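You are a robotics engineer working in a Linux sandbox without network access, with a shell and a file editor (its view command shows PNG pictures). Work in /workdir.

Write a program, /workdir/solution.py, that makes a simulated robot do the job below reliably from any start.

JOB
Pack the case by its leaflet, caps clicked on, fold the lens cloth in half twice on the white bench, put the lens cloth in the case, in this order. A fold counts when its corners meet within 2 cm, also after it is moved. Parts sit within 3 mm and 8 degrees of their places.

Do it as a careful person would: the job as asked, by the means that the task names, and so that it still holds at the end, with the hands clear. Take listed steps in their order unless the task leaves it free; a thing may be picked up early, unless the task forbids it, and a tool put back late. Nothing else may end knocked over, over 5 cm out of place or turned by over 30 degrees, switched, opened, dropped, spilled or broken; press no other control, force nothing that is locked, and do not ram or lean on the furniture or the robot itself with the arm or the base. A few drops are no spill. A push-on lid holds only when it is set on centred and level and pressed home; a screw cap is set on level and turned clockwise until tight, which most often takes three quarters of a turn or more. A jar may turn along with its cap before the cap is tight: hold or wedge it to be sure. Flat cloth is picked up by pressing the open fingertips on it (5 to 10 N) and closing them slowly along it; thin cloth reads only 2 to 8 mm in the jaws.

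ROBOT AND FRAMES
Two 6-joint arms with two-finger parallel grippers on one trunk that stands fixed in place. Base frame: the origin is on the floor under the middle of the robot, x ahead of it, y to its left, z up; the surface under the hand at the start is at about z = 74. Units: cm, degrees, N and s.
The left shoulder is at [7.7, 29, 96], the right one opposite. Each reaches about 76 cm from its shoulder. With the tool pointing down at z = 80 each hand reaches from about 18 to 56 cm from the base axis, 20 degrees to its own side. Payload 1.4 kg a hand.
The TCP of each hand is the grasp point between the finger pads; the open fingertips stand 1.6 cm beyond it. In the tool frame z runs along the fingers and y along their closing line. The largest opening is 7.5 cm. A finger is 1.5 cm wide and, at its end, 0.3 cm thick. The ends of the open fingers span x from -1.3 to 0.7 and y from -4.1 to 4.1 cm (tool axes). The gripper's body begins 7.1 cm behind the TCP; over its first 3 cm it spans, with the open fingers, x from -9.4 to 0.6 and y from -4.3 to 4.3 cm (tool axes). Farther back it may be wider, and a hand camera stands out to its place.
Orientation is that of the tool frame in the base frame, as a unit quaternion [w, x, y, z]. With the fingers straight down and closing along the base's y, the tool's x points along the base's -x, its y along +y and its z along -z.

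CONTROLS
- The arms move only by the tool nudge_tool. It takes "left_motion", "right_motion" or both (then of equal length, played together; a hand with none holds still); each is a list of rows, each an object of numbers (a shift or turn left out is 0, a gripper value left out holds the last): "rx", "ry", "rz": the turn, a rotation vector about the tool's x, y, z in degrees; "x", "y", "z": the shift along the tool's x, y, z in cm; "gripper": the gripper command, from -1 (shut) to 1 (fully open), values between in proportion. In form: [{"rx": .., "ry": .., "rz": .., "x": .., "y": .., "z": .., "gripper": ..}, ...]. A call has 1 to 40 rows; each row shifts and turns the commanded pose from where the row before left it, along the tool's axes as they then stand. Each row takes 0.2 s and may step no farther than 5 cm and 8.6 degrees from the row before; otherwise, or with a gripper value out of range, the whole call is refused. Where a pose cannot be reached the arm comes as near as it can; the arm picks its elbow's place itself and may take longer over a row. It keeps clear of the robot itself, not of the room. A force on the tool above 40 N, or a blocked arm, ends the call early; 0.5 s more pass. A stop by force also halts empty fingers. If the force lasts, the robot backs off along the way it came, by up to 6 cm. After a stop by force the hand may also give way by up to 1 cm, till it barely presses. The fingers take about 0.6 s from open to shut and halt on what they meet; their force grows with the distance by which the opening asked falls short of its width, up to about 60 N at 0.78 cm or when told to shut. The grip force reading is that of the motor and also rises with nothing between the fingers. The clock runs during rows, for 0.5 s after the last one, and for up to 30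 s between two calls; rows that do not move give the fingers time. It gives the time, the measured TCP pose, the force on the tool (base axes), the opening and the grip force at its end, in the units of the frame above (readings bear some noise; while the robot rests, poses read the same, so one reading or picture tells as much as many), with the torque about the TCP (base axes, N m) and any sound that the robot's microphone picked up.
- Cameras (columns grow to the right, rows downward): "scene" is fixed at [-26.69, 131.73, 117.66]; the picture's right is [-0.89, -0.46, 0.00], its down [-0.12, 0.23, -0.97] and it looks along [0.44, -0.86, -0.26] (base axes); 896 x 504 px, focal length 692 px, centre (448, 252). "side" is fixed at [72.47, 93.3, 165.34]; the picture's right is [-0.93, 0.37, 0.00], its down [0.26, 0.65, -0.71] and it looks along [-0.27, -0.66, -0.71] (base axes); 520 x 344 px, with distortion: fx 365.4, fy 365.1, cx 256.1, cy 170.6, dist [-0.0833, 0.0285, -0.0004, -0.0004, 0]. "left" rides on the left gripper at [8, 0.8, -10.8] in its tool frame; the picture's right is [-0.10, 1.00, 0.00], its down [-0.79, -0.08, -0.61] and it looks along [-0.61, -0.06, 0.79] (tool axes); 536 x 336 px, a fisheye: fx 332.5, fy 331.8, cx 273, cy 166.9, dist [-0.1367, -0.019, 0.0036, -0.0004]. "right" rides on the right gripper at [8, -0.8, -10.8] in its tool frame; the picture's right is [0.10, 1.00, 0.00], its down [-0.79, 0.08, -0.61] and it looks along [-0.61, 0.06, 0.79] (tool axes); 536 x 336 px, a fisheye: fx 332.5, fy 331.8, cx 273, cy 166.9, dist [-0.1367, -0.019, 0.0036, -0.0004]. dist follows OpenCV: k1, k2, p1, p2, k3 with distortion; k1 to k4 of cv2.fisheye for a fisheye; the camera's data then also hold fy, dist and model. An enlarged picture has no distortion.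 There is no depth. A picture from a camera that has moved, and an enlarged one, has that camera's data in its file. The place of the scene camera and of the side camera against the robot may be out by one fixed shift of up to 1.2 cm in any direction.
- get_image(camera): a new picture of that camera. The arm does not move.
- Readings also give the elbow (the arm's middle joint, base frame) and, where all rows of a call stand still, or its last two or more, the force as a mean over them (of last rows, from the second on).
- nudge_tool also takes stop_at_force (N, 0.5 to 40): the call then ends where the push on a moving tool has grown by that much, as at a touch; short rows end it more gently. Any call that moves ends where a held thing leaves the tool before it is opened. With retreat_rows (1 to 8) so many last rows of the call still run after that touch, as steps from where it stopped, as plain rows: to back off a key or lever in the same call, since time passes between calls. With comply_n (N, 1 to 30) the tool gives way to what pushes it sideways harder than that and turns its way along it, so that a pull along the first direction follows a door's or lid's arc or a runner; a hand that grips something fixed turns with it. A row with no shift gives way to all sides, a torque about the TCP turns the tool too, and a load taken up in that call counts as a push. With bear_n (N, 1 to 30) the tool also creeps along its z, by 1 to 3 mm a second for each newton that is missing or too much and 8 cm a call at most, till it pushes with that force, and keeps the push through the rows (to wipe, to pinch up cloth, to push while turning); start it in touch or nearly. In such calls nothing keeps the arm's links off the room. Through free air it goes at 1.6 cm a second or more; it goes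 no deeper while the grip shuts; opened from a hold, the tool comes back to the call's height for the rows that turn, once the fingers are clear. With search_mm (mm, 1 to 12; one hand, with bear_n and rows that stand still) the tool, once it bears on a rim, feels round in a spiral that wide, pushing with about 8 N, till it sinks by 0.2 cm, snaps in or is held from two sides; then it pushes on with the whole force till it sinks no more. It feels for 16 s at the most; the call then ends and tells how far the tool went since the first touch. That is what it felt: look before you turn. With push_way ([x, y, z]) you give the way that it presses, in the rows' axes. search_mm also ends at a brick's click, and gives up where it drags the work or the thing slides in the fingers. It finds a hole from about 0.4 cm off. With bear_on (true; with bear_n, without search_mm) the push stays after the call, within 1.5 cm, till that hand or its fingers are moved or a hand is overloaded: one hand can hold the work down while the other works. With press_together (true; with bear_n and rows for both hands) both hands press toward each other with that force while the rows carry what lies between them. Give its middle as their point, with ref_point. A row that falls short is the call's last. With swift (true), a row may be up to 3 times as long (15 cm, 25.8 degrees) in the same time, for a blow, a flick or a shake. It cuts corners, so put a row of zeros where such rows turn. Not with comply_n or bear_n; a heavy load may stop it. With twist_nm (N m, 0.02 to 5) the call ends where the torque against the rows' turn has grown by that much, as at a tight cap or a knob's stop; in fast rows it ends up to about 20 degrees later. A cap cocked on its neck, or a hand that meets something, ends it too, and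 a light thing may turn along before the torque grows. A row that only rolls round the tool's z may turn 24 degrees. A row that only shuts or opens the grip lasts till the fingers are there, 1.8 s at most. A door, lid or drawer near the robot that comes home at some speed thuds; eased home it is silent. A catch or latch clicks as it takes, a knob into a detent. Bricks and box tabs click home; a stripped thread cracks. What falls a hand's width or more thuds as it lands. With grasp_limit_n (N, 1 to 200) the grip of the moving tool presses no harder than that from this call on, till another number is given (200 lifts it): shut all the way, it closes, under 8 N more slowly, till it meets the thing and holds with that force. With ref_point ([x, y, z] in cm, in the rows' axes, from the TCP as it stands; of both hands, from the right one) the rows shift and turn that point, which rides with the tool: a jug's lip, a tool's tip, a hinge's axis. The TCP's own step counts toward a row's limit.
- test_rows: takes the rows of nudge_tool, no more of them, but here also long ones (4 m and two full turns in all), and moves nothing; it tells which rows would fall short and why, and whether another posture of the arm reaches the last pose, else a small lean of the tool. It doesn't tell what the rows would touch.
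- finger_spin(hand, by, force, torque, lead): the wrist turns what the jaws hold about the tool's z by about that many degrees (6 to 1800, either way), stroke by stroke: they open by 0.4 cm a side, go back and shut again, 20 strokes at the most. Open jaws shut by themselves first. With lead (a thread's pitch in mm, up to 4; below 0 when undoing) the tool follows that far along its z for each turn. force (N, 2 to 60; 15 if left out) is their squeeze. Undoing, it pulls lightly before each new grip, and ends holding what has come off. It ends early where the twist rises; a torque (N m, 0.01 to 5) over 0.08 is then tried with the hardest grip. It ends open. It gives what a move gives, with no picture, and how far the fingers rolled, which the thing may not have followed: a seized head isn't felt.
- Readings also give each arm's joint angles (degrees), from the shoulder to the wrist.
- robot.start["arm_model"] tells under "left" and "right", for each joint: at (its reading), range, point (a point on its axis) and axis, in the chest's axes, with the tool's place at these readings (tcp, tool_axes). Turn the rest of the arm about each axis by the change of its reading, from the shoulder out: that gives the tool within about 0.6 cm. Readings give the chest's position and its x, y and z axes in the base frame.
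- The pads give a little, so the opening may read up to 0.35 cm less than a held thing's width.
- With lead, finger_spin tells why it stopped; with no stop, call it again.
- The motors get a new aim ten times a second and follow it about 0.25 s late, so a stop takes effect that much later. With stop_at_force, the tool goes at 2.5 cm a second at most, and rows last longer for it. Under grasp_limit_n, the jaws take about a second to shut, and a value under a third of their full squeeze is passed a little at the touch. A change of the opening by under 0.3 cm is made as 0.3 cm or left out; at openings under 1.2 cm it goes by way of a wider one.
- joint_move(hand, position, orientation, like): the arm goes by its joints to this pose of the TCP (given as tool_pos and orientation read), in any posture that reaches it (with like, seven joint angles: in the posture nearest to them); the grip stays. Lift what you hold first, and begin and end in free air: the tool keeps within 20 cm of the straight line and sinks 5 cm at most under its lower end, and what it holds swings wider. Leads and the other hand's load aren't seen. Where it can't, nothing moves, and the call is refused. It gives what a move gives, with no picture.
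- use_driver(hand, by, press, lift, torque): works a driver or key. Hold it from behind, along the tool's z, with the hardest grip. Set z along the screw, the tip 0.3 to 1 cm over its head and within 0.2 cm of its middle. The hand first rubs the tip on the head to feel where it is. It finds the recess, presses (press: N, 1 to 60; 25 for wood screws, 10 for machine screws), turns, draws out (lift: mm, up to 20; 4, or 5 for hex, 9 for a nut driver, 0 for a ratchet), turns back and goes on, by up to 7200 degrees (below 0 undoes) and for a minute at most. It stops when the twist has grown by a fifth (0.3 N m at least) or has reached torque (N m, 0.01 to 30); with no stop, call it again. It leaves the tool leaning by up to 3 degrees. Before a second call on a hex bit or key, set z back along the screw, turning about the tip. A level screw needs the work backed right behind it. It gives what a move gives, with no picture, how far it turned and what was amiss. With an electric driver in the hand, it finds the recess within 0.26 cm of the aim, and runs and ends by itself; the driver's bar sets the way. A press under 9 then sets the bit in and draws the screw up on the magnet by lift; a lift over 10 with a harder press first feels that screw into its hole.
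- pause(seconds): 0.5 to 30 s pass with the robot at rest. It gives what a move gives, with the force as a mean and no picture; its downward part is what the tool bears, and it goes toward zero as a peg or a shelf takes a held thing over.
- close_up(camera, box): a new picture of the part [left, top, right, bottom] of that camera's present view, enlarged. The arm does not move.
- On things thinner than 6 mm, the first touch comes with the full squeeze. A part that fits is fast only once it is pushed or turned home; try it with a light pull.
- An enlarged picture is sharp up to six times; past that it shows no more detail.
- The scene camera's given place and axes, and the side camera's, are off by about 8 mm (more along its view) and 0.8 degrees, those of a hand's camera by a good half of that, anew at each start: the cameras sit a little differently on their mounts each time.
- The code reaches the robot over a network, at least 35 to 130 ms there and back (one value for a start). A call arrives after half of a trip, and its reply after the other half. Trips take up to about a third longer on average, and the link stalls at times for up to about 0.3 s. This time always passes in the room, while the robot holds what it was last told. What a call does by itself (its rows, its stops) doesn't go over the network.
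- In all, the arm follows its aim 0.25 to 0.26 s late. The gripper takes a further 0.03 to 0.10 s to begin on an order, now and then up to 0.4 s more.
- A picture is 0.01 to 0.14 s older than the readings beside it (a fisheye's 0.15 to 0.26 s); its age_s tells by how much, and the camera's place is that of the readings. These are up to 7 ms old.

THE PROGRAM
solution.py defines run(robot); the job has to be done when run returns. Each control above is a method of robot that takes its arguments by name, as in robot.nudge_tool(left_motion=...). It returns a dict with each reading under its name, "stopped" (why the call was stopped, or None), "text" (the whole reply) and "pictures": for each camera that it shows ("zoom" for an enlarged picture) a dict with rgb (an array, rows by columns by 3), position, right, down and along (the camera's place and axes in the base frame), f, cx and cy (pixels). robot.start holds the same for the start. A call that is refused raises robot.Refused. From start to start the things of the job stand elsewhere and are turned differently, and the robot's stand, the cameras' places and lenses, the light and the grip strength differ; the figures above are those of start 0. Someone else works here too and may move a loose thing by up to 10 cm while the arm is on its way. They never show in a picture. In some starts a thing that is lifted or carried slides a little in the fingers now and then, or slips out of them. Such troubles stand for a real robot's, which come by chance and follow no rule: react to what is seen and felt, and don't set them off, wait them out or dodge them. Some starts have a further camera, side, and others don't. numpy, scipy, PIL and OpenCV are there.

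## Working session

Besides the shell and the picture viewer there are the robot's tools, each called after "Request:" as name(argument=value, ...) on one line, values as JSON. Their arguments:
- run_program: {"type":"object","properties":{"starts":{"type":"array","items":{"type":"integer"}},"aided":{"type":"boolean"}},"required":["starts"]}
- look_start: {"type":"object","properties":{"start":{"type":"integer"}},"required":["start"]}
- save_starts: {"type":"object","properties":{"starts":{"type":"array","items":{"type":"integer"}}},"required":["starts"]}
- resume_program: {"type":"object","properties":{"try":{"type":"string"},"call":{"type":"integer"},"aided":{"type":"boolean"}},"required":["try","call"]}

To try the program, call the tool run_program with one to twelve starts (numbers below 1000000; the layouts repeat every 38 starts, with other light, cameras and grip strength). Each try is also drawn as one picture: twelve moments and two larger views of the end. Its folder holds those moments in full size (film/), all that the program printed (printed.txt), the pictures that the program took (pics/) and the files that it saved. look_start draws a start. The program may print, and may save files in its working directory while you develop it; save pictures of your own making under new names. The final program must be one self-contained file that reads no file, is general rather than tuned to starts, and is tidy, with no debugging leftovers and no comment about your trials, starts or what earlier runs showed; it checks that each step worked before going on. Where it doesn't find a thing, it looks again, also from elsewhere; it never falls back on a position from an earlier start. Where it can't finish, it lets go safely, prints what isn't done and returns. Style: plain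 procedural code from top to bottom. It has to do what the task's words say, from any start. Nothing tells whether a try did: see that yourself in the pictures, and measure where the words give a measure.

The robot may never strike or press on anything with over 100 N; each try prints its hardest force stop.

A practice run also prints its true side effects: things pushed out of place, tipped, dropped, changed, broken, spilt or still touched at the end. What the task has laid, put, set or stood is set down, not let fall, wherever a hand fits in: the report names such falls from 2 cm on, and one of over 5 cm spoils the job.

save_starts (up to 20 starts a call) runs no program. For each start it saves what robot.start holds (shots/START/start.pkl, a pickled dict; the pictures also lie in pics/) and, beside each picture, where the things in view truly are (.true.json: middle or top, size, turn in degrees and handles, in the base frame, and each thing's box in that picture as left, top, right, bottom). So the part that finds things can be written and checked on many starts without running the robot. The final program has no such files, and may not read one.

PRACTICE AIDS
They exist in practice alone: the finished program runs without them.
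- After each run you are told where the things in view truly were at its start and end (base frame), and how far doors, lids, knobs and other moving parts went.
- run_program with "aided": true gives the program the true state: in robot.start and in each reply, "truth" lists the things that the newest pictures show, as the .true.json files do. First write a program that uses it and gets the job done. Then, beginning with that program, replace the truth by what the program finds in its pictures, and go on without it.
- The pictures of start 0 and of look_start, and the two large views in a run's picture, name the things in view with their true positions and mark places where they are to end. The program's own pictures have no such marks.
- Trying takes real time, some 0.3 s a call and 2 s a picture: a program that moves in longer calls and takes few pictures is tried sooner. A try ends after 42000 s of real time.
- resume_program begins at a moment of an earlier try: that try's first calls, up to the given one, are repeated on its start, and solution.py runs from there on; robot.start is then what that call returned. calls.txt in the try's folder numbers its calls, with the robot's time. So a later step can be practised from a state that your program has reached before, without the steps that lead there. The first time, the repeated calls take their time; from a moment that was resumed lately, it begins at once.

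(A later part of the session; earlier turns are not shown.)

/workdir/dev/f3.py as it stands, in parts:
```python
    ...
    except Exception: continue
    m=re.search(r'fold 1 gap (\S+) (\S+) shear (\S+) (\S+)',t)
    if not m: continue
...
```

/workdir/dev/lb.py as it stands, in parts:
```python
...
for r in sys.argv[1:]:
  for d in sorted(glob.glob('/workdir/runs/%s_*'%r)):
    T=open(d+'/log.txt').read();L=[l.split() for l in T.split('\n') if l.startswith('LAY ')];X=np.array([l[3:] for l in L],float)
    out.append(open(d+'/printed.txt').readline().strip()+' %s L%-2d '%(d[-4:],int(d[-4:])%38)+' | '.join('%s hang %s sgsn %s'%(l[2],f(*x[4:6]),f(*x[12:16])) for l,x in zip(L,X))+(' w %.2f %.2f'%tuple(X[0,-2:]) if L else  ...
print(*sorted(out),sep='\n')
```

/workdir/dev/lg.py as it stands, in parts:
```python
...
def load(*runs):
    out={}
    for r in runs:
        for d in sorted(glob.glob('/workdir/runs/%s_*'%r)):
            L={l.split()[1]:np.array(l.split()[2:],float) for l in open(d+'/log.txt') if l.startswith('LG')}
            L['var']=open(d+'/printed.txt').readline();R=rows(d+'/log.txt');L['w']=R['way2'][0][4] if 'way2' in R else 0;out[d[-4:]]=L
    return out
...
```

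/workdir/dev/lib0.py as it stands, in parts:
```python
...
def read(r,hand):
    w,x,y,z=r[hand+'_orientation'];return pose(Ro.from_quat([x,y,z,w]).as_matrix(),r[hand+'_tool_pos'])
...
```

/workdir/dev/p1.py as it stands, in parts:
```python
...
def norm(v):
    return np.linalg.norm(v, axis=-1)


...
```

```bash
cd /workdir; cut -c1-230 runs/117_start4234/log.txt | head -50; cut -c1-230 runs/117_start4222/log.txt | head -40; ls runs/117_start4234/pics | tr '\n' ' '
```

```text
STAGE PACKED call 34 63.6 159 None
cost reach the cloth with both hands -0.7
aim near (array([43.83, 19.34]), 95.54531764984131, 27.71200942993164, 28.31355094909668) [43.83 19.34] 95.54531764984131 24.5
STAGE FLAT call 40 86.8 185 (array([43.83, 19.34]), 95.54531764984131, 27.71200942993164, 28.31355094909668)
cost lay down the folded cloth 0.6
cost look at the cloth 0.5
aim right [60.16  6.96] [31.26  4.45] -0.5521183018406055
cost look at the cloth 0.5
aim left [55.48 33.9 ] [27.69 31.89] 0.5238482558663007
fold [47.    9.22] 0 [ 0. 25.  0.] [ 0. 15.  0.]
STAGE STRIP call 84 198.5 514 (array([47.35, 15.38]), 91.14576292037964, 13.882122039794922, 28.96910285949707)
strip   u [29.6  1.4  0.  28. ] v [-0.3 -0.   0.   0.3] z [0.1 0.2 0.1 0.1] max 29.6 w 7.49 7.49 [14.6  0.9 16.1] 84
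cost fold the strip 0.4
aim leans [ 0. 35.  0.] [ 0. 40.  0.]
cost look at the cloth 0.7
aim right [33.01  8.16] [33.4   8.61]
cost look at the cloth 0.9
aim left [32.73 22.03] [32.93 22.34]
landed2 u [29.6  1.4  0.  28. ] v [-0.3 -0.   0.   0.3] z [0.1 0.2 0.1 0.1] max 29.6 w 5.89 5.89 [ 0.2 -2.5 -0.1] 98
shut2   u [28.9  2.7  2.7 27.7] v [-0.1 -0.8 -1.3  0.5] z [0.1 1.7 1.3 0.1] max 26.3 w 0.2 0.27 [ 2.2 -2.8 -0.2] 104
aim behind 0.0
lifted2 u [28.9  3.2  3.3 27.7] v [-0.1 -0.9 -1.3  0.5] z [0.1 5.7 5.3 0.1] max 26.3 w 0.2 0.27 [ 2.9 -2.7  3.8] 106
way2    u [15.7 -1.4 -1.3 14.4] v [ 1.4 -1.2 -1.7  1.7] z [ 0.1 12.  11.6  0.1] max 20.9 w 0.2 0.27 [-1.3 -3.1 10.2] 108
aim far [48.65 24.75] [48.12 23.89] 3.2
aim far [48.12 23.89] [48.12 23.94] 3.2
aim far [48.12 23.94] [48.32 23.95] 3.2
aim far [48.32 23.95] None 3.2
laid2   u [15.9 12.4 12.4 14.5] v [1.3 0.9 0.5 1.7] z [0.1 3.  2.6 0.1] max 4.5 w 0.2 0.27 [11.9 -1.   0.9] 120
free2   u [16.  15.4 14.  14.8] v [-0.8 -0.1 -0.1 -0.1] z [0.1 0.1 0.7 0.1] max 2.2 w 3.51 3.47 [11.4 -1.   5.8] 123
borne2  u [16.1 15.3 14.  14.8] v [0.1 1.1 1.  0.7] z [0.1 0.1 0.6 0.1] max 2.4 w 1.21 1.17 [ 8.6 -1.3 -0.3] 135
stroked2 u [15.2 14.4 13.1 14. ] v [-0.5  0.6  1.2  0.2] z [0.1 0.1 0.2 0.1] max 2.7 w 7.18 7.25 [10.7 -1.2  6.5] 137
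LG first -0.89 1.01 1.32 -0.54 1.23 -0.65 0.0 0.1 2.7 14.0 6.8
LG c0 -0.7 1.12 1.03 -0.66 1.33 -0.74 0.0 0.4 2.65 14.31 0.08
LG c1 -0.5 1.08 0.72 -0.57 1.23 -0.75 0.0 0.4 2.32 14.61 0.06
LG c2 -0.39 0.98 0.72 -0.57 1.23 -0.75 0.1 0.3 2.16 14.61 0.1
LG c3 -0.34 1.04 0.63 -0.57 1.24 -0.85 0.0 0.4 2.2 14.92 0.04
borne2  u [16.2 15.4 14.6 14.9] v [-0.9  0.3  0.9 -0.1] z [0.1 0.1 0.5 0.1] max 2.5 w 1.25 7.25 [ 9.5 -1.3 -0.3] 159
stroked2 u [15.7 14.9 14.1 14.4] v [-0.7  0.4  1.   0. ] z [0.1 0.2 0.4 0.1] max 2.4 w 7.22 7.25 [12.2 -1.1  6.8] 161
LG second -0.6 1.08 0.82 -0.57 1.33 -0.74 0.1 0.3 2.43 14.41 7.04
rel2    u [15.7 14.9 14.1 14.4] v [-0.7  0.4  1.   0. ] z [0.1 0.2 0.4 0.1] max 2.4 w 7.22 7.25 [12.2 -1.1  6.8] 161
LG free -0.6 1.08 0.82 -0.57 1.33 -0.74 0.1 0.3 2.43 14.41 17.2
STAGE PACKET call 166 342.2 1050 (array([40.4, 15.7]), 82.40535736083984, 14.236252784729004, 14.484061241149902)
STAGE PACKED call 34 56.7 145 None
cost reach the cloth with both hands -0.6
aim near (array([46.04, 25.8 ]), 87.32457733154297, 27.61184310913086, 28.930498123168945) [46.04 25.8 ] 87.32457733154297 24.0
STAGE FLAT call 38 79.5 172 (array([46.04, 25.8 ]), 87.32457733154297, 27.61184310913086, 28.930498123168945)
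cost lay down the folded cloth 0.6
cost look at the cloth 0.5
aim right [60.85 11.41] [32.21 12.84] -0.33489165715299274
cost look at the cloth 0.5
aim left [60.13 38.88] [32.34 40.31] 0.31280034511219984
fold [47.14  7.64] -10 [ 0. 35.  0.] [ 0. 15.  0.]
  MOVED 73 cleaner cap [36.3 -3.  75.3] [43.5 -0.9 75.3] 0 send follow
STAGE STRIP call 77 189.4 504 (array([48.11, 14.18]), 81.8698959350586, 14.243176460266113, 28.526735305786133)
strip   u [29.9  1.7  0.  28.1] v [-0.7 -0.1  0.   0.6] z [0.1 0.2 0.1 0.1] max 29.9 w 7.47 7.5 [13.   0.5 16.7] 77
cost fold the strip 0.4
aim leans [ 0. 35.  0.] [ 0. 40.  0.]
cost look at the cloth 0.7
aim right [32.99  9.15] [32.97  9.35]
cost look at the cloth 0.9
aim left [35.   23.25] [34.42 23.08]
landed2 u [29.9  1.7  0.  28.1] v [-0.7 -0.1  0.   0.6] z [0.1 0.2 0.1 0.1] max 29.9 w 5.85 5.9 [-0.8 -2.3 -0.3] 95
shut2   u [29.4  3.1  3.1 27.9] v [-1.  -1.  -1.   0.7] z [0.1 1.7 0.1 0.1] max 26.3 w 0.2 0.2 [ 2.  -2.7 -0.2] 101
aim behind 0.0
lifted2 u [29.1  4.   4.  27.7] v [-0.8 -0.9 -1.   0.6] z [0.1 5.5 3.8 0.1] max 25.6 w 0.2 0.2 [ 2.9 -2.6  3.5] 103
way2    u [15.6 -0.2 -0.3 14.1] v [-0.6 -1.5 -1.5  0.9] z [ 0.1 12.3 10.7  0.1] max 20.0 w 0.2 0.2 [-1.1 -3.1 10.3] 105
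aim far [50.71 23.43] [49.31 21.71] 3.2
aim far [49.31 21.71] [49.49 21.58] 3.2
aim far [49.49 21.58] [49.74 21.55] 3.2
aim far [49.74 21.55] None 3.2
laid2   u [15.6 12.  11.9 14.1] v [-0.6 -0.4 -0.4  0.9] z [0.1 3.  1.3 0.1] max 4.6 w 0.2 0.2 [11.1 -2.1  0.9] 120
free2   u [15.6 15.8 12.7 14.1] v [-0.8 -0.9 -0.5  0.8] z [0.1 0.2 2.9 0.1] max 4.2 w 3.55 3.52 [10.6 -1.9  5.1] 123
borne2  u [15.6 15.9 13.8 14.1] v [-0.8 -0.5 -0.3  0.8] z [0.1 0.1 2.6 0.1] max 3.3 w 1.25 1.23 [ 8.1 -1.9 -0.3] 135
stroked2 u [15.2 15.3 15.5 13.8] v [-1.   0.9  1.2  0.7] z [0.1 0.1 1.  0.1] max 2.4 w 7.25 7.17 [10.9 -1.6  6.5] 137
LG first 0.89 1.24 -0.26 -0.25 1.43 -1.66 0.0 0.9 2.39 13.82 6.8
LG c0 1.37 1.12 -0.49 -0.09 1.17 -1.92 0.0 1.0 2.56 17.19 0.02
LG c1 1.77 0.59 -0.53 0.1 0.43 -2.26 0.0 1.1 2.7 21.53 0.05
LG c2 1.72 0.58 -0.53 0.1 0.52 -2.24 0.0 1.1 2.63 21.55 -0.16
LG c3 1.72 0.58 -0.53 0.1 0.52 -2.24 0.0 1.1 2.63 21.55 -0.18
borne2  u [22.1 23.4 23.8 21.6] v [-5.9 -4.2 -4.3 -3.7] z [0.1 0.1 1.2 0.1] max 2.6 w 1.2 7.17 [ 8.2 -1.8 -0.5] 159
stroked2 u [24.3 26.2 26.6 24.7] v [-9.4 -8.2 -8.5 -7.1] z [0.1 0.1 1.2 0.1] max 2.7 w 7.17 7.17 [10.6 -1.7  6.6] 161
LG second 1.85 -0.11 -0.47 0.32 -0.4 -2.21 0.0 1.1 2.67 24.75 7.03
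000_left.json 000_left.png 000_right.json 000_right.png 000_scene.json 000_scene.png 000_side.json 000_side.png 006_right.json 006_right.png 008_right.json 008_right.png 011_right.json 011_right.png 013_right.json 013_right.png 016_right.json 016_right.png 018_right.json 018_right.png 021_right.json 021_right.png 023_right.json 023_right.png 028_left.json 028_left.png 030_left.json 030_left.png 033_left.json 033_left.png 035_left.json 035_left.png 038_left.json 038_left.png 040_left.json 040_left.png 043_left.json 043_left.png 044_scene.json 044_scene.png 046_left.json 046_left.png 048_left.json 048_left.png 051_left.json 051_left.png 052_scene.json 052_scene.png 057_right.json 057_right.png 061_left.json 061_left.png 106_left.json 106_left.png 108_left.json 108_left.png 109_scene.json 109_scene.png 110_scene.json 110_scene.png 114_right.json 114_right.png 117_left.json 117_left.png 135_left.json 135_left.png 136_scene.json 136_scene.png 140_left.json 140_left.png 142_left.json 142_left.png 144_left.json 144_left.png 145_right.json 145_right.png 200_left.json 200_left.png 202_left.json 202_left.png 203_scene.json 203_scene.png 204_scene.json 204_scene.png 
```

```bash
cd /workdir; sed -n 55,108p runs/117_start4234/calls.txt | cut -c1-220; cat dev/y0.py dev/y4.py dev/z1.py | cut -c1-260
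```

```text
55 123.0 s nudge_tool
56 123.8 s nudge_tool
57 124.8 s nudge_tool
58 126.1 s nudge_tool
59 127.5 s nudge_tool
60 129.0 s nudge_tool
61 130.3 s nudge_tool
62 131.5 s nudge_tool
63 133.0 s nudge_tool
64 136.7 s nudge_tool
65 138.1 s nudge_tool
66 140.1 s nudge_tool
67 145.9 s nudge_tool
68 147.4 s nudge_tool
69 148.8 s nudge_tool
70 150.4 s nudge_tool
71 151.7 s nudge_tool
72 155.0 s nudge_tool
73 162.1 s nudge_tool
74 164.4 s nudge_tool
75 166.0 s nudge_tool
76 168.1 s nudge_tool
77 169.8 s nudge_tool
78 171.5 s nudge_tool
79 173.4 s nudge_tool
80 175.2 s nudge_tool
81 183.2 s nudge_tool
82 189.7 s nudge_tool
83 194.8 s nudge_tool
84 194.9 s get_image
85 198.5 s nudge_tool
86 198.6 s get_image
87 198.9 s get_image
88 199.0 s get_image
89 206.2 s nudge_tool
90 212.4 s nudge_tool
91 212.7 s get_image
92 213.8 s nudge_tool
93 217.8 s nudge_tool
94 218.0 s get_image
95 219.1 s nudge_tool
96 220.3 s nudge_tool
97 221.2 s nudge_tool
98 222.4 s nudge_tool
99 223.9 s nudge_tool
100 225.1 s nudge_tool
101 226.2 s nudge_tool
102 227.6 s nudge_tool
103 231.1 s nudge_tool
104 232.5 s nudge_tool
105 234.0 s nudge_tool
106 235.2 s nudge_tool
107 236.7 s nudge_tool
108 238.1 s nudge_tool
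def note(tag): pass
FR={};H=['left']
def uv(tag,pic=False):
    r=true_cloth();c=r[:,:2]-FR['o'];d=norm(r[:,None]-r[None])
    if pic: scenepic(tag,(r.mean(0)+fingertips(H[0]))/2)
    t=fingertips(H[0]);log(f'{tag:8s} u',(c@FR['u']).round(1),'v',(c@FR['v']).round(1),'z',(r[:,2]-74).round(1),'max',d.max().round(1),'w',opening(H[0]),'tip',np.r_[(t[:2]-FR['o'])@np.c_[FR['u'],FR['v']],t[2]-74].round(1));return r
def scenepic(tag,at,cam=None,half=(110,95)):
    cam=cam or ('side' if 'side' in W['robot'].start.get('pictures',{}) and 0 else 'scene')
    p=W['robot'].get_image(camera=cam)['pictures'][cam];e=at-p['position'];u=p['cx']+p['f']*(e@p['right'])/(e@p['along']);v=p['cy']+p['f']*(e@p['down'])/(e@p['along']);h,w=p['rgb'].shape[:2];a,b=half;u=int(np.clip(u,a,w-a));v=int(np.clip(v,b,h-b))
    save(tag,W['robot'].close_up(camera=cam,box=[u-a,v-b,u+a,v+b])['pictures']['zoom']['rgb'][...,::-1])
def zoom(tag,r=7,back=2,hand=None):
    hand=hand or H[0];v=look(hand);z=close_look(v,apply(tool_now(hand),[back,0,1.0]),r);save(tag,(z['image']*z['white']).clip(0,255).astype(np.uint8)[...,::-1])
def touch(hand,down,force):
    glide(hand,shift(z=1.2)@down,1.5);settle(hand,shift(z=1.2)@down,within=(.2,.2,.4,.7,.7,3));glide(hand,shift(z=-.2)@down,.4);bear_down(hand,force);W['squeeze'][hand]=200
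def sweep(hand,C,widths,offsets):
    return send({hand:[joints_for(hand,shift(*o)@C) for o in offsets]},widths)
NAMES={'polish tin':'tin','eye loupe':'loupe','lens brush':'brush','dust blower':'blower','swab tube':'swab tube','lens cleaner':'cleaner','cleaner cap':'cleaner cap','swab cap':'swab cap','polish cap':'tin cap','blue case':'case','lens cloth':'cloth'}
TRUE={};HELD={}
_call2=call
def call(tool_name,**a):
    r=_call2(tool_name,**a);now={NAMES[t['name']]:(np.array(t['centre']),t.get('tilt',0)) for t in r.get('truth',[]) if t['name'] in NAMES}
    CALLS[-1].update(true=now,sag=dict(W['sag']))
    for n,(c,tilt) in now.items():
        if n in TRUE and not(n==HELD.get('n') and min(W['squeeze'].values())<200) and (n!='cloth' and (norm(c-TRUE[n][0])>.45 or abs(tilt-TRUE[n][1])>5) or n=='cloth' and norm(c-TRUE[n][0])>1 and 'floor' not in W): log('  MOVED',len(CALLS),n,TRUE[n][0],c,tilt,
    TRUE.update(now);return r
_send=send
def send(*a,**k):
    ok=_send(*a,**k);CALLS[-1]['command']=dict(W['command']);CALLS[-1]['by']=who(2)+' '+who(3);return ok
_fit=fit;SH={}
def fit(views,name,guess,*a):
    r=_fit(views,name,guess,*a)
    if who()=='see_part':
        SH[name]=SH.get(name,[])+[round(r[1],2)]
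        if who(3)=='pick': log(f'  fit v{views[0].get("id")} {r[1]:.2f} {r[2]}',between(guess,r[0])[:3])
    return r
_plan_move=plan_move
def plan_move(name):
    r=_plan_move(name);HELD['n']=name;log(len(CALLS),W['reply']['time_s'],'PLAN',name,r[0],'pitch',heading(r[1])[1].round(),'z',r[1][2,3].round(1),heading(r[2]@r[1]).round(),heading(r[3]@r[1]).round(),'' if r[3][2,3]>74 else r[3][:2,3]);return r
def err(name,T):
    return (apply(T,[0,0,height_of(name)/2])-W['scene']['case'][:3,3]-(TRUE[name][0]-TRUE['case'][0]+[0,0,1.2])) if name in TRUE and 'case' in TRUE else np.zeros(3)
def tiltof(T): return round(np.degrees(np.arccos(min(T[2,2],1))))
_note0=note
def note(tag):
    k=tag[0]
    if k=='held':
        _,name,seen,goal,n=tag;log(f'  held c{len(CALLS)} v{len(VIEWS)-1} n{n}',*SH.pop(name,[])[:4],between(goal,seen)[:3],between(goal,seen)[3:5].round(),'err',err(name,seen),'tilt',TRUE.get(name,[0,0])[1],'grip',between(inv(HELD['g']),inv(W['grip']))[[0,2,4
    elif k=='up': HELD['g']=W['grip'];SH.clear()
    elif k=='down': pass
    elif k in('tap','rub'):
        _,hand,name,goal=tag;m=-(goal[:3,:3].T@miss_of(hand,goal,W['grip'])[:3]);log('   ',k,len(CALLS),m,*([round(TRUE[name][0][2]-SEAT[name],1),TRUE[name][1]] if name in TRUE else []))
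    elif k=='search':
        if tag[2]>.3: log('  search',tag[1],round(tag[2],2),round(tag[3],2),tag[4],tag[5][:3,2:].T.ravel().round(1))
    elif k=='in': log('  IN',tag[2][2].round(2))
    elif k=='clicked': log(' ',*tag)
    elif k=='review':
        if tag[2]<.7: log('  review',tag[1],round(tag[2],2),tag[3])
    elif k=='seat': log(f'  seat v{len(VIEWS)-1}',tag[1],*SH.pop(tag[1],[])[-14:],*((between(goal_of(tag[1]),tag[2])[:5],'err',err(tag[1],tag[2]),TRUE.get(tag[1],[0,0])[1]) if tag[2] is not None else ['LOST']))
    elif k=='trouble': log('  TROUBLE',traceback.format_exc().split('\n')[-2])
    else: _note0(tag)
SEAT={'tin':76.1,'loupe':76.3,'brush':78.3,'blower':79.1,'swab tube':77.9,'cleaner':78.6,'tin cap':77.5,'swab cap':81.2,'cleaner cap':82.0}
def verdict():
    T={}
    for cam in ('scene','left','right'): T.update({NAMES[t['name']]:t for t in W['robot'].get_image(camera=cam).get('truth',[]) if t['name'] in NAMES})
    if 'case' not in T: return
    C=pose(rot([0,0,T['case']['yaw']+90]),T['case']['centre']);bad=[]
    for n in ORDER:
        c,tilt=(np.array(T[n]['centre']),T[n]['tilt']) if n in T else TRUE[n];d=apply(inv(C),c)[:2]-POCKET[CAP[n][0] if n in CAP else n][:2]
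        if norm(d)>.35 or abs(c[2]-SEAT[n])>.15 or tilt>5: bad.append((n,d.round(1).tolist(),round(float(c[2]-SEAT[n]),1),tilt))
    print('PACK',bad or 'OK');log('PACK',bad or 'OK')



FR={};H=['left'];MOCK=os.getcwd().startswith('/tmp/mock');CC=[None]
_call3=call
def call(tool_name,**a):
    r=_call3(tool_name,**a)
    for t in r.get('truth',[]):
        if t['name']=='lens cloth' and 'own_corners' in t: CC[0]=(len(CALLS),np.array(t['own_corners']));CALLS[-1]['corners']=CC[0][1]
    return r
def tc(): return CC[0][1] if CC[0] and CC[0][0]==len(CALLS) else true_cloth() if 'truth' in W['robot'].start and not MOCK else None
def st(tag,pic=False):
    r=tc()
    if r is None: return
    u=FR.get('u',np.array([1.,0]))
    if FR.get('follow'): u=direction(bearing(fingertips(W['active'])[:2]-r[:,:2].mean(0))+135)
    M=np.c_[u,[-u[1],u[0]]];o=r[2,:2] if FR.get('follow') or 'o' not in FR else FR['o'];c=(r[:,:2]-o)@M;d=norm(r[:,None]-r[None])
    tp=[np.r_[(fingertips(h)[:2]-o)@M,fingertips(h)[2]-74].round(1) for h in (['left'] if not FR.get('follow') else [W['active']])]
    log(f'{tag:7s} u',c[:,0].round(1),'v',c[:,1].round(1),'z',(r[:,2]-74).round(1),'max',d.max().round(1),'w',opening('left'),opening('right'),*tp,len(CALLS))
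    if pic: scenepic(tag,r.mean(0)+[-4,-6,2],half=(85,50))
    return r
def gaps(r): return '%.1f/%.1f'%(norm(r[:,None]-r[None]).max(),norm((r[:,None]-r[None])[...,:2]).max())
_note1=note
def note(tag):
    if type(tag)==tuple:
        if tag[0]=='stage':
            log('STAGE',tag[1],'call',len(CALLS),W['reply']['time_s'],round(time.time()-T0),tag[2]);dump()
            if tag[1]=='PACKED' and 'truth' in W['robot'].start and not MOCK: verdict()
            c=tc()
            if tag[1]=='STRIP' and c is not None: c=c[:,:2];FR.update(u=unit(c[0]+c[3]-c[1]-c[2]),o=c[2]);st('strip')
            if tag[1]=='PACKET': FR['follow']=1
        elif tag[0]=='scoop':
            _,t,ends,way=tag;way=np.r_[way,0];r=tc();c=np.zeros((4,3)) if r is None else np.c_[(r[:,:2]-FR['o'])@np.c_[FR['u'],[-FR['u'][1],FR['u'][0]]],r[:,2]-74]
            log('  ',t,*['| %.1f %.1f %.1f'%((fingertips(h)-(ends[h]@TIP)[:3,3])@way+opening(h)/2,np.degrees(tool_now(h)[2,1]*np.sign(tool_now(h)[:3,1]@way)),opening(h)) for h in SIDE if h in ends],c[:,int(abs(way[1])>.7)].round(1),c[1:3,2].round(1))
        elif tag[0] in('fold','drag','aim','cost') or tag[0]=='pair' and tag[1]>6: log(*tag)
        else: _note1(tag)
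    elif tag.endswith('2') or tag in('nipped','left','dragged'):
        r=st(tag,tag in FR.get('pics',('rel2','end2')))
        if tag in('rel2','end2','left') and r is not None: print(tag,gaps(r),end=' ')
    elif tag=='rel':
        c=tc()
        if c is None: return
        U=unit((c[1]+c[2]-c[0]-c[3])[:2]);u,v=c[:,:2]@U,c[:,:2]@direction(bearing(U)-90)
        print('fold 1 gap %.1f %.1f shear %.1f %.1f'%(v[0]-v[3],v[1]-v[2],u[0]-u[3],u[1]-u[2]),end=' ')
T0=time.time()
if MOCK:
    def cloth_share(*a): return 0
    def pack_case(_p=pack_case):
        if os.environ.get('PACK'): return _p()
        for n in ORDER: W['scene'][n]=goal_of(n)
    def slide(piece,goal,goal_line,_s=slide): _s(piece,goal,goal_line);FR['slid']=(goal,goal_line)
    def see_cloth(hand,piece):
        if 'slid' in FR: piece=(*FR.pop('slid'),*piece[2:])
        if min(piece[2:])>18: piece=(*piece[:2],28.2,28.2)
        return spots((*piece[:2],piece[2]+.5,piece[3]+.5),np.array([-1,-1,1,1]),np.array([-1,1,1,-1]))
```

```bash
cd /workdir/dev; cat dbg.py | cut -c1-250 | head -50; python3 - <<'E'
import pickle
D=pickle.load(open('/workdir/runs/117_start4234/d.pkl','rb'))
print(type(D), D.keys() if type(D)==dict else len(D))
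for k in D: print(k,type(D[k]))
E
```

```text
import pickle,os,time,traceback,inspect,sys
np.set_printoptions(precision=2,suppress=True,linewidth=180)
LOG=open('log.txt','w');VIEWS=[];CALLS=[]
def log(*a): print(*a,file=LOG,flush=True)
def begin(robot):
    W.update({'robot':robot,'reply':robot.start,'scene':{},'offset':{h:np.zeros(6) for h in SIDE},'drift':{h:np.zeros(3) for h in SIDE},'mount':{h:np.eye(4) for h in SIDE},'command':{},'sag':{h:np.zeros(6) for h in SIDE},'squeeze':{h:200 for h in SID
def pack_view(v):
    v={k:a for k,a in v.items() if k not in('free','hulls')};v['image']=cv2.imencode('.jpg',(v['image']*v['white']).round().astype(np.uint8),[cv2.IMWRITE_JPEG_QUALITY,96,cv2.IMWRITE_JPEG_SAMPLING_FACTOR,cv2.IMWRITE_JPEG_SAMPLING_FACTOR_444])[1];retur
def who(k=2): return sys._getframe(k).f_code.co_name
_make_view=make_view
def make_view(*a):
    v=_make_view(*a);v['id']=len(VIEWS);v['scene']=dict(W['scene']);v['n']=len(CALLS);VIEWS.append(pack_view(v));CALLS.append(None);return v
_call=call
def call(tool_name,**a):
    r=_call(tool_name,**a);CALLS.append({k:v for k,v in r.items() if k not in('pictures','truth')})
    extra=[l for l in r['text'].split('\n') if l.strip() and not l.startswith(('left_','right_','chest','time_s','left joints allow','right joints allow','stops so far'))]
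    if r['stopped'] or extra: log('   !',len(CALLS),r['stopped'],' '.join(extra)[:200])
    return r
def dump():
    pickle.dump((VIEWS,{k:W[k] for k in W if k in('scene','offset','mount','drift','cloth','front','whites','clicked','lost','sag')},CALLS),open('d.pkl','wb'))
<class 'tuple'> 3Traceback (most recent call last):
  File "<stdin>", line 4, in <module>
TypeError: tuple indices must be integers or slices, not list
```

```bash
cd /workdir/dev; cat > f1.py <<'E'
import pickle,sys,numpy as np
from scipy.spatial.transform import Rotation as Ro
np.set_printoptions(precision=1,suppress=True,linewidth=200,floatmode='fixed')
def tip(c,h):
    q=c[h+'_orientation'];R=Ro.from_quat([*q[1:],q[0]]).as_matrix();return np.array(c[h+'_tool_pos'])+R@[0,0,1.6]
def show(d,a,b):
    C=pickle.load(open('/workdir/runs/%s/d.pkl'%d,'rb'))[2]
    for i,c in enumerate(C):
        if c and a<=i<=b and 'left_width' in c:
            L,R=tip(c,'left'),tip(c,'right');k=c.get('corners');u=(L-R)[:2];u/=np.linalg.norm(u);M=np.array([[u[0],u[1],0],[u[1],-u[0],0],[0,0,1]])
            print(i,c.get('by','')[:14].ljust(14),'w %.2f %.2f'%(c['left_width'],c['right_width']),'z %.1f %.1f sp %.1f'%(L[2]-74,R[2]-74,np.linalg.norm(L-R)),*([] if k is None else [M@(k[j]-(L if j in(0,3) else R)) for j in (0,3,1,2)]),'STOP' if c['stopped'] else '')
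if __name__=='__main__': show(sys.argv[1],int(sys.argv[2]),int(sys.argv[3]))
E
python3 f1.py 117_start4234 52 79; python3 f1.py 117_start4222 48 74; python3 f1.py 117_start4227 50 76
```

```text
52 settle land    w 4.02 4.29 z 4.6 0.8 sp 26.0 [  0.9 -14.3  -4.5] [ 0.8 14.0 -4.5] [ -1.5 -13.9  -0.7] [-1.6 14.3 -0.7] 
53 settle land    w 4.02 4.29 z 4.6 0.8 sp 26.0 [  0.9 -14.3  -4.5] [ 0.8 14.0 -4.5] [ -1.5 -13.9  -0.7] [-1.5 14.3 -0.7] 
54 settle land    w 4.02 4.29 z 4.6 0.7 sp 26.0 [  0.9 -14.3  -4.5] [ 0.8 14.0 -4.5] [ -1.6 -13.9  -0.6] [-1.6 14.3 -0.6] 
55 settle land    w 4.02 4.29 z 4.6 0.9 sp 26.1 [  0.9 -14.3  -4.5] [ 0.8 14.0 -4.5] [ -1.4 -13.8  -0.8] [-1.5 14.3 -0.8] 
56 follow glide   w 4.02 4.29 z 4.6 0.7 sp 25.8 [  1.1 -14.3  -4.5] [ 0.6 14.0 -4.5] [ -1.6 -14.2  -0.6] [-2.1 13.9 -0.6] 
57 press bear_dow w 4.02 4.29 z 4.6 0.5 sp 25.9 [  1.1 -14.3  -4.5] [ 0.6 14.0 -4.5] [ -1.5 -14.1  -0.4] [-1.9 14.0 -0.4] 
58 follow glide   w 4.29 4.29 z 1.3 0.5 sp 25.4 [  1.7 -13.6  -1.2] [ 0.4 14.7 -1.2] [ -1.1 -14.2  -0.4] [-2.3 13.9 -0.4] 
59 follow glide   w 4.29 4.29 z 0.3 0.5 sp 25.5 [  1.7 -13.4  -0.2] [ 0.3 14.9 -0.2] [ -1.0 -14.2  -0.4] [-2.4 13.9 -0.4] 
60 press bear_dow w 4.29 4.29 z 0.1 0.5 sp 25.5 [  1.7 -13.3  -0.0] [ 0.2 15.0 -0.0] [ -1.0 -14.2  -0.4] [-2.5 13.9 -0.4] 
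61 gather pinch   w 1.25 1.29 z 0.1 0.5 sp 25.3 [  1.8 -11.4   0.0] [ 0.6 13.8  0.0] [ -1.0 -12.6  -0.4] [-2.2 13.2 -0.4] 
62 press pinch    w 1.25 1.29 z 0.1 0.7 sp 25.3 [  1.9 -11.4   0.0] [ 0.7 13.8  0.0] [ -0.9 -12.7  -0.6] [-2.1 13.1 -0.6] 
63 press pinch    w 1.25 1.29 z 0.2 0.7 sp 25.4 [  1.9 -11.6  -0.1] [ 0.7 13.8 -0.1] [ -0.9 -12.7  -0.6] [-2.1 13.1 -0.6] 
64 gather pinch   w 0.47 0.16 z 0.2 0.6 sp 25.4 [  2.5 -10.5  -0.1] [ 0.8 13.1 -0.1] [ -0.2 -12.9  -0.5] [-2.0 12.4 -0.5] 
65 press pinch    w 0.47 0.16 z 0.2 0.7 sp 25.4 [  2.6 -10.5  -0.1] [ 0.7 13.1 -0.1] [ -0.2 -12.9  -0.6] [-2.0 12.4 -0.6] 
66 press pinch    w 0.39 0.16 z 0.4 0.7 sp 25.4 [  2.5 -10.5  -0.3] [ 0.7 13.3 -0.3] [ -0.1 -12.9  -0.6] [-2.1 12.4 -0.6] 
67 follow glide_a w 0.12 0.16 z 1.7 2.2 sp 25.6 [  2.4 -10.4  -1.6] [ 0.3 13.5 -1.6] [ -0.1 -12.7  -2.1] [-2.3 12.2 -2.1] 
68 follow glide_a w 0.12 0.16 z 3.5 4.0 sp 25.8 [ 2.2 -9.9 -3.4] [ 0.3 12.6 -3.4] [ -0.1 -12.1  -3.9] [-2.1 11.5 -3.9] 
69 follow move_li w 0.12 0.16 z 17.5 17.3 sp 25.2 [  2.1   3.2 -11.7] [  1.1   3.1 -11.6] [ -0.7   0.4 -13.2] [ -1.5   2.2 -13.0] 
70 follow move_li w 0.12 0.16 z 15.6 14.7 sp 25.7 [  2.3   0.7 -11.8] [  0.9   1.0 -12.0] [  0.2  -3.1 -12.7] [ -1.0  -2.2 -13.4] 
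71 follow move_li w 0.12 0.16 z 13.3 12.0 sp 25.4 [  1.9   0.4 -12.3] [  0.5  -0.2 -12.7] [ -0.4  -3.0 -11.9] [ -1.4  -2.5 -11.9] 
72 follow move_li w 0.12 0.16 z 11.5 10.0 sp 25.5 [  2.4  -2.0 -11.4] [  1.3  -2.1 -11.4] [ 0.1 -6.5 -9.9] [-0.9 -6.1 -9.9] 
73 follow move_li w 0.12 0.16 z 7.9 6.6 sp 25.5 [ 2.5 -6.9 -7.8] [ 1.3 -7.0 -7.8] [ -0.0 -10.0  -6.4] [-1.1 -9.9 -6.5] 
74 follow move_li w 0.12 0.16 z 4.8 3.1 sp 25.3 [  2.6 -10.1  -4.7] [  1.2 -10.5  -4.7] [ -0.4 -11.7  -2.9] [ -1.7 -12.0  -3.0] 
75 follow move_li w 0.12 0.16 z 2.4 1.0 sp 25.4 [  2.3 -11.5  -2.3] [  0.8 -12.1  -2.3] [ -0.6 -12.4  -0.8] [ -2.0 -12.5  -0.9] 
76 follow unpinch w 3.55 3.51 z 2.4 1.1 sp 25.3 [  2.4 -11.3  -2.3] [  0.8 -12.0  -2.3] [ -0.5 -12.3  -0.9] [ -2.0 -12.4  -1.0] 
77 follow glide_a w 3.55 3.51 z 7.7 7.2 sp 25.0 [  2.8 -11.0  -7.6] [  1.2 -11.7  -7.6] [ -0.4 -12.3  -7.0] [ -1.8 -12.4  -7.1] 
78 follow travel  w 7.49 3.51 z 28.0 7.2 sp 42.6 [-30.4  29.1 -27.9] [-29.5  27.6 -27.9] [12.3  1.4 -7.0] [12.6  0.0 -7.1] 
79 follow travel  w 7.49 7.49 z 28.0 27.8 sp 89.6 [-25.1  33.8 -27.9] [-24.5  32.2 -27.9] [ 65.3   5.6 -27.6] [ 65.4   4.2 -27.7] 
48 press bear_dow w 4.00 4.20 z 4.9 1.5 sp 25.5 [ -0.1 -14.4  -4.8] [ 0.6 14.0 -4.8] [ -3.0 -13.1  -1.4] [-2.3 15.1 -1.4] 
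49 follow glide   w 4.30 4.20 z 1.6 1.5 sp 25.2 [  0.3 -13.9  -1.5] [ 0.5 14.5 -1.5] [ -2.8 -13.2  -1.4] [-2.6 15.1 -1.4] 
50 settle land    w 4.30 4.20 z 1.7 1.5 sp 25.3 [  0.1 -14.1  -1.6] [ 0.4 14.4 -1.6] [ -2.8 -13.1  -1.4] [-2.5 15.1 -1.4] 
51 settle land    w 4.30 4.20 z 1.6 1.5 sp 25.2 [  0.1 -14.2  -1.5] [ 0.5 14.2 -1.5] [ -2.9 -13.1  -1.4] [-2.4 15.1 -1.4] 
52 follow glide   w 4.30 4.20 z 0.5 1.5 sp 25.2 [  0.1 -14.0  -0.4] [ 0.5 14.3 -0.4] [ -2.8 -13.1  -1.4] [-2.5 15.1 -1.4] 
53 press bear_dow w 4.30 4.20 z 0.3 1.5 sp 25.3 [  0.1 -13.9  -0.2] [ 0.4 14.4 -0.2] [ -2.7 -13.1  -1.4] [-2.5 15.1 -1.4] 
54 gather pinch   w 1.35 1.40 z 0.2 1.5 sp 25.2 [  0.4 -12.1  -0.1] [ 0.2 13.3 -0.1] [ -2.7 -11.8  -1.4] [-2.7 13.5 -1.4] 
55 press pinch    w 1.35 1.43 z 0.2 1.8 sp 25.0 [  0.3 -12.1  -0.1] [ 0.3 13.3 -0.1] [ -2.9 -11.8  -1.7] [-2.9 13.5 -1.7] 
56 press pinch    w 1.35 1.43 z 0.4 1.8 sp 25.1 [  0.3 -12.1  -0.3] [ 0.2 13.3 -0.3] [ -2.8 -11.8  -1.7] [-2.8 13.5 -1.7] 
57 gather pinch   w 0.47 0.17 z 0.4 1.8 sp 25.0 [  0.9 -10.9  -0.3] [ 0.5 12.7 -0.3] [ -2.2 -11.7  -1.7] [-2.6 13.2 -1.7] 
58 press pinch    w 0.47 0.17 z 0.4 1.9 sp 24.9 [  0.9 -10.9  -0.3] [ 0.5 12.7 -0.3] [ -2.3 -11.8  -1.8] [-2.7 13.2 -1.8] 
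59 press pinch    w 0.45 0.17 z 0.5 1.9 sp 24.9 [  1.0 -10.9  -0.4] [ 0.4 12.8 -0.4] [ -2.3 -11.8  -1.8] [-2.9 13.1 -1.8] 
60 follow glide_a w 0.12 0.17 z 1.6 2.6 sp 25.0 [  1.2 -10.4  -1.5] [ 0.2 12.9 -1.5] [ -2.0 -12.0  -2.5] [-2.9 13.2 -2.5] 
61 follow glide_a w 0.12 0.17 z 3.3 4.0 sp 25.1 [  1.2 -10.4  -3.2] [ 0.2 12.6 -3.2] [ -1.9 -11.7  -3.9] [-2.9 12.8 -3.9] 
62 follow move_li w 0.12 0.17 z 17.0 17.7 sp 25.0 [  1.5   2.2 -11.9] [  0.6   2.1 -11.7] [ -1.4   1.2 -14.7] [ -2.1   1.6 -14.9] 
63 follow move_li w 0.12 0.17 z 15.8 16.1 sp 26.7 [  1.9   2.0 -12.2] [  0.3   1.9 -13.0] [  0.5   0.1 -14.5] [ -0.9   2.4 -15.1] 
64 follow move_li w 0.12 0.17 z 13.4 14.0 sp 26.6 [  1.8  -0.7 -12.5] [  0.3  -0.5 -13.2] [  0.3  -1.5 -13.9] [ -1.0   0.8 -13.9] 
65 follow move_li w 0.12 0.17 z 11.3 12.1 sp 26.6 [  1.9  -3.1 -11.2] [  0.7  -3.5 -11.2] [  1.0  -5.4 -12.0] [ -0.4  -2.9 -12.0] 
66 follow move_li w 0.12 0.17 z 8.2 8.6 sp 26.7 [ 1.7 -8.0 -8.1] [ 0.5 -8.5 -8.1] [ 1.0 -9.3 -8.5] [-0.5 -7.0 -8.5] 
67 follow move_li w 0.12 0.17 z 4.6 5.2 sp 26.8 [  1.5 -11.2  -4.5] [  0.2 -11.6  -4.5] [  0.1 -11.0  -5.0] [ -1.1 -11.4  -5.1] 
68 follow move_li w 0.12 0.17 z 2.3 2.7 sp 26.8 [  1.4 -12.1  -2.2] [ -0.5 -13.4  -2.2] [  0.1 -11.6  -2.5] [ -1.7 -11.6  -2.6] 
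69 follow unpinch w 3.48 3.50 z 2.4 3.0 sp 26.8 [  1.2 -12.2  -2.3] [ -0.7 -13.4  -2.3] [ -0.1 -11.1  -2.8] [ -1.9 -11.1  -2.9] 
70 follow glide_a w 3.48 3.50 z 7.8 8.7 sp 26.6 [  1.6 -12.1  -7.7] [ -0.3 -13.3  -7.7] [  0.0 -11.3  -8.5] [ -1.7 -11.3  -8.6] 
71 follow travel  w 7.47 3.50 z 28.2 8.7 sp 41.4 [-35.3  30.7 -28.1] [-33.5  29.3 -28.1] [10.6  4.0 -8.5] [11.2  2.4 -8.6] 
72 follow travel  w 7.47 7.50 z 28.2 28.0 sp 93.3 [-30.2  35.6 -28.1] [-28.7  34.0 -28.1] [ 68.2   7.9 -27.8] [ 68.6   6.2 -27.9] 
73 follow travel  w 7.47 7.50 z 17.1 28.0 sp 59.8 [  9.1  25.1 -17.0] [ 10.4  23.2 -17.0] [ 68.6  -3.1 -27.8] [ 68.7  -4.9 -27.9] 
50 follow glide   w 4.32 4.20 z 1.2 0.4 sp 26.9 [  0.8 -14.2  -1.1] [ 0.4 14.2 -1.1] [ -0.5 -14.0  -0.3] [-0.8 14.2 -0.3] 
51 follow glide   w 4.00 4.20 z 0.2 0.4 sp 26.9 [  0.9 -14.0  -0.1] [ 0.4 14.2 -0.1] [ -0.4 -14.0  -0.3] [-0.9 14.2 -0.3] 
52 press bear_dow w 4.20 4.20 z 0.1 0.4 sp 26.8 [  1.0 -13.9   0.0] [ 0.5 14.2  0.0] [ -0.4 -14.0  -0.3] [-0.8 14.3 -0.3] 
53 gather pinch   w 1.32 1.44 z 0.0 0.4 sp 26.7 [  1.0 -12.6   0.1] [ 0.6 12.9  0.1] [ -0.4 -12.7  -0.3] [-0.9 13.0 -0.3] 
54 press pinch    w 1.32 1.40 z 0.0 0.6 sp 26.6 [  1.0 -12.6   0.1] [ 0.5 12.9  0.1] [ -0.5 -12.7  -0.5] [-1.0 12.8 -0.5] 
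55 press pinch    w 1.32 1.40 z 0.1 0.6 sp 26.6 [  1.0 -12.6  -0.0] [ 0.6 12.8 -0.0] [ -0.6 -12.7  -0.5] [-1.0 12.8 -0.5] 
56 gather pinch   w 0.16 0.16 z 0.2 0.6 sp 26.6 [  0.8 -12.6  -0.1] [ 0.7 12.0 -0.1] [ -0.8 -12.1  -0.5] [-0.8 12.7 -0.5] 
57 press pinch    w 0.16 0.16 z 0.2 0.7 sp 26.6 [  0.8 -12.6  -0.1] [ 0.7 12.1 -0.1] [ -0.8 -12.2  -0.6] [-0.9 12.6 -0.6] 
58 press pinch    w 0.16 0.16 z 0.2 0.7 sp 26.6 [  0.8 -12.6  -0.1] [ 0.7 12.0 -0.1] [ -0.9 -12.1  -0.6] [-0.9 12.6 -0.6] 
59 follow glide_a w 0.16 0.16 z 1.4 1.4 sp 26.6 [  0.8 -12.4  -1.3] [ 0.8 12.0 -1.3] [ -0.7 -12.3  -1.3] [-0.8 12.8 -1.3] 
60 follow glide_a w 0.16 0.16 z 3.1 2.7 sp 26.7 [  0.8 -12.0  -3.0] [ 0.9 11.3 -3.0] [ -0.7 -11.9  -2.6] [-0.5 12.3 -2.6] 
61 follow move_li w 0.16 0.16 z 16.5 16.3 sp 26.4 [  1.4  -1.2 -12.9] [  1.0   0.1 -12.5] [ -0.3  -1.0 -13.1] [ -0.7  -0.2 -13.1] 
62 follow move_li w 0.16 0.16 z 14.7 14.2 sp 26.2 [  1.7  -0.1 -12.4] [  1.2  -0.0 -12.6] [ -0.1  -2.8 -12.8] [ -0.6  -1.1 -13.5] 
63 follow move_li w 0.16 0.16 z 12.3 11.4 sp 26.0 [  1.6   0.5 -12.2] [  1.2   1.1 -12.2] [ -0.2  -3.0 -11.3] [ -0.6  -2.4 -11.3] 
64 follow move_li w 0.16 0.16 z 10.7 9.8 sp 26.2 [  1.9  -4.7 -10.6] [  1.5  -4.2 -10.6] [-0.0 -7.2 -9.7] [-0.3 -6.6 -9.7] 
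65 follow move_li w 0.16 0.16 z 7.4 6.5 sp 26.1 [ 1.7 -9.0 -7.2] [ 1.2 -8.6 -7.3] [ -0.4 -10.6  -6.4] [ -0.7 -10.2  -6.4] 
66 follow move_li w 0.16 0.16 z 4.1 3.6 sp 25.9 [  1.5 -11.8  -3.9] [  1.0 -11.3  -4.0] [ -0.8 -12.2  -3.5] [ -1.3 -11.9  -3.5] 
67 follow move_li w 0.16 0.16 z 1.7 0.9 sp 26.1 [  1.4 -12.8  -1.5] [  0.9 -12.3  -1.6] [ -0.7 -12.8  -0.8] [ -1.1 -12.8  -0.8] 
68 follow unpinch w 3.48 3.48 z 1.4 1.3 sp 25.9 [  1.2 -12.7  -1.2] [  0.7 -12.2  -1.3] [ -1.0 -12.3  -1.2] [ -1.4 -12.1  -1.2] 
69 follow glide_a w 3.48 3.52 z 6.6 6.7 sp 25.9 [  1.5 -12.7  -6.4] [  0.9 -12.2  -6.5] [ -0.8 -12.6  -6.6] [ -1.2 -12.4  -6.6] 
70 follow travel  w 7.48 3.52 z 27.5 6.7 sp 38.6 [-23.2  28.8 -27.3] [-23.7  28.2 -27.4] [12.5  0.7 -6.6] [12.4  0.3 -6.6] 
71 follow travel  w 7.48 7.52 z 27.5 27.5 sp 89.6 [-18.8  31.9 -27.3] [-19.3  31.4 -27.4] [ 69.9   3.7 -27.4] [ 69.6   3.3 -27.4] 
72 follow travel  w 7.48 7.52 z 16.6 27.4 sp 65.5 [ 12.2  11.4 -16.4] [ 11.6  11.0 -16.5] [ 68.2 -15.5 -27.3] [ 67.9 -15.8 -27.3] 
74 follow travel  w 7.48 7.52 z 16.7 27.5 sp 70.7 [  6.8  12.0 -16.5] [  6.2  11.6 -16.6] [ 68.3 -15.0 -27.4] [ 68.0 -15.3 -27.4] 
76 follow travel  w 7.48 7.52 z 27.8 27.5 sp 89.7 [-18.9  31.8 -27.6] [-19.4  31.3 -27.7] [ 69.8   3.6 -27.4] [ 69.6   3.2 -27.4] 
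```

```bash
cd /workdir/dev; cat > f2.py <<'E'
from f1 import *
import glob,re
for r in sys.argv[1:]:
  for d in sorted(glob.glob('/workdir/runs/%s_*'%r)):
    try: C=pickle.load(open(d+'/d.pkl','rb'))[2]
    except Exception: continue
    P=open(d+'/printed.txt').read();m=re.search(r'gap (\S+) (\S+) shear (\S+) (\S+)',P)
    I=[i for i,c in enumerate(C) if c and c.get('by','').startswith('gather pinch')]
    J=[i for i,c in enumerate(C) if c and c.get('by','').startswith('follow move_line')]
    if not I or not J: continue
    i0=I[0];i1=[i for i in I if i<J[0]][-1];j=J[0]
    def rel(i):
        c=C[i];L,R=tip(c,'left'),tip(c,'right');k=c.get('corners')
        if k is None: return np.zeros((4,2))
        k0=C[i0-1].get('corners',k);a=(k0[3]-k0[0])[:2];a/=np.linalg.norm(a);M=np.array([[-a[1],a[0]],a]);return (k[:,:2]-k0[:,:2])@M.T
    A,B=rel(i0),rel(i1)
    print(d.split('/')[-1].replace('_start',':'),'w',*['%.2f/%.2f'%(C[i]['left_width'],C[i]['right_width']) for i in(i1,j-1,j)],'L',A[[0,3],1],B[[0,3],1],'R',B[[1,2],1],m and 'g %s n %s s %s'%(m[1],m[2],m[3]),P.split('\n')[0][:40] if r=='116' else '')
E
python3 f2.py 116 117
```

```text
117:4222 w 0.47/0.17 0.12/0.17 0.12/0.17 L [ 1.4 -1.5] [ 2.7 -2.1] R [ 1.4 -1.9] g -1.3 n -0.1 s -1.9 
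117:4225 w 0.14/0.23 0.14/0.23 0.14/0.23 L [ 1.3 -1.4] [ 1.5 -1.8] R [ 2.3 -2.0] g 0.0 n 0.0 s -0.7 
117:4227 w 0.16/0.16 0.16/0.16 0.16/0.16 L [ 1.2 -1.5] [ 1.4 -2.1] R [ 1.8 -1.7] g 0.5 n 0.2 s -0.5 
117:4229 w 0.22/0.19 0.22/0.19 0.22/0.19 L [ 1.2 -1.5] [ 1.2 -2.1] R [ 1.3 -2.0] g 0.3 n -0.2 s -0.4 
117:4234 w 0.47/0.16 0.12/0.16 0.12/0.16 L [ 1.4 -1.7] [ 2.3 -2.3] R [ 0.7 -2.1] g -0.6 n -0.0 s -1.6 
117:4240 w 0.16/0.18 0.16/0.18 0.16/0.18 L [ 1.4 -1.7] [ 1.5 -2.0] R [ 1.5 -1.7] g 0.4 n 0.0 s -0.4 
117:4244 w 0.15/0.19 0.15/0.19 0.15/0.19 L [ 1.2 -1.6] [ 1.5 -2.0] R [ 1.6 -1.7] g 0.6 n -0.1 s -0.2 
117:4246 w 0.14/0.18 0.14/0.18 0.14/0.18 L [ 1.4 -1.3] [ 1.4 -1.9] R [ 1.3 -1.9] g 0.7 n -0.3 s -0.0 
117:4249 w 0.15/0.18 0.15/0.18 0.15/0.18 L [ 1.4 -1.5] [ 1.8 -1.6] R [ 1.3 -2.0] g -0.5 n 0.0 s -0.7 
117:4251 w 0.16/0.21 0.16/0.21 0.16/0.21 L [ 1.2 -1.4] [ 1.7 -1.8] R [ 1.5 -1.9] g 0.3 n -0.3 s -0.1 
117:4252 w 0.21/0.17 0.21/0.17 0.21/0.17 L [ 1.3 -1.3] [ 1.6 -1.9] R [ 1.7 -1.6] g -0.4 n -0.3 s -0.5 
117:4255 w 0.16/0.18 0.16/0.18 0.16/0.18 L [ 1.1 -1.4] [ 1.3 -2.2] R [ 1.2 -1.7] g 0.8 n -0.1 s -0.2 
```

```bash
cd /workdir; ls runs | sed 's/_.*//' | sort -n | uniq -c | tail -20 | tr '\n' ';'; ls runs | tail -30 | tr '\n' ' '; df -h . | tail -1; nproc
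```

```text
      1 098;      1 099;      6 100;      8 101;      9 102;      9 103;     10 104;     12 105;     12 106;     12 107;     12 108;     12 109;     12 110;     12 111;     12 112;     12 113;     12 114;     12 115;     12 116;     12 117;115_start3956 115_start3963 115_start3982 115_start3994 115_start4001 115_start4020 116_start4070 116_start4077 116_start4096 116_start4108 116_start4115 116_start4134 116_start4146 116_start4153 116_start4172 116_start4184 116_start4191 116_start4210 117_start4222 117_start4225 117_start4227 117_start4229 117_start4234 117_start4240 117_start4244 117_start4246 117_start4249 117_start4251 117_start4252 117_start4255 /dev/vda        252G   22G   60G  27% /
2
```

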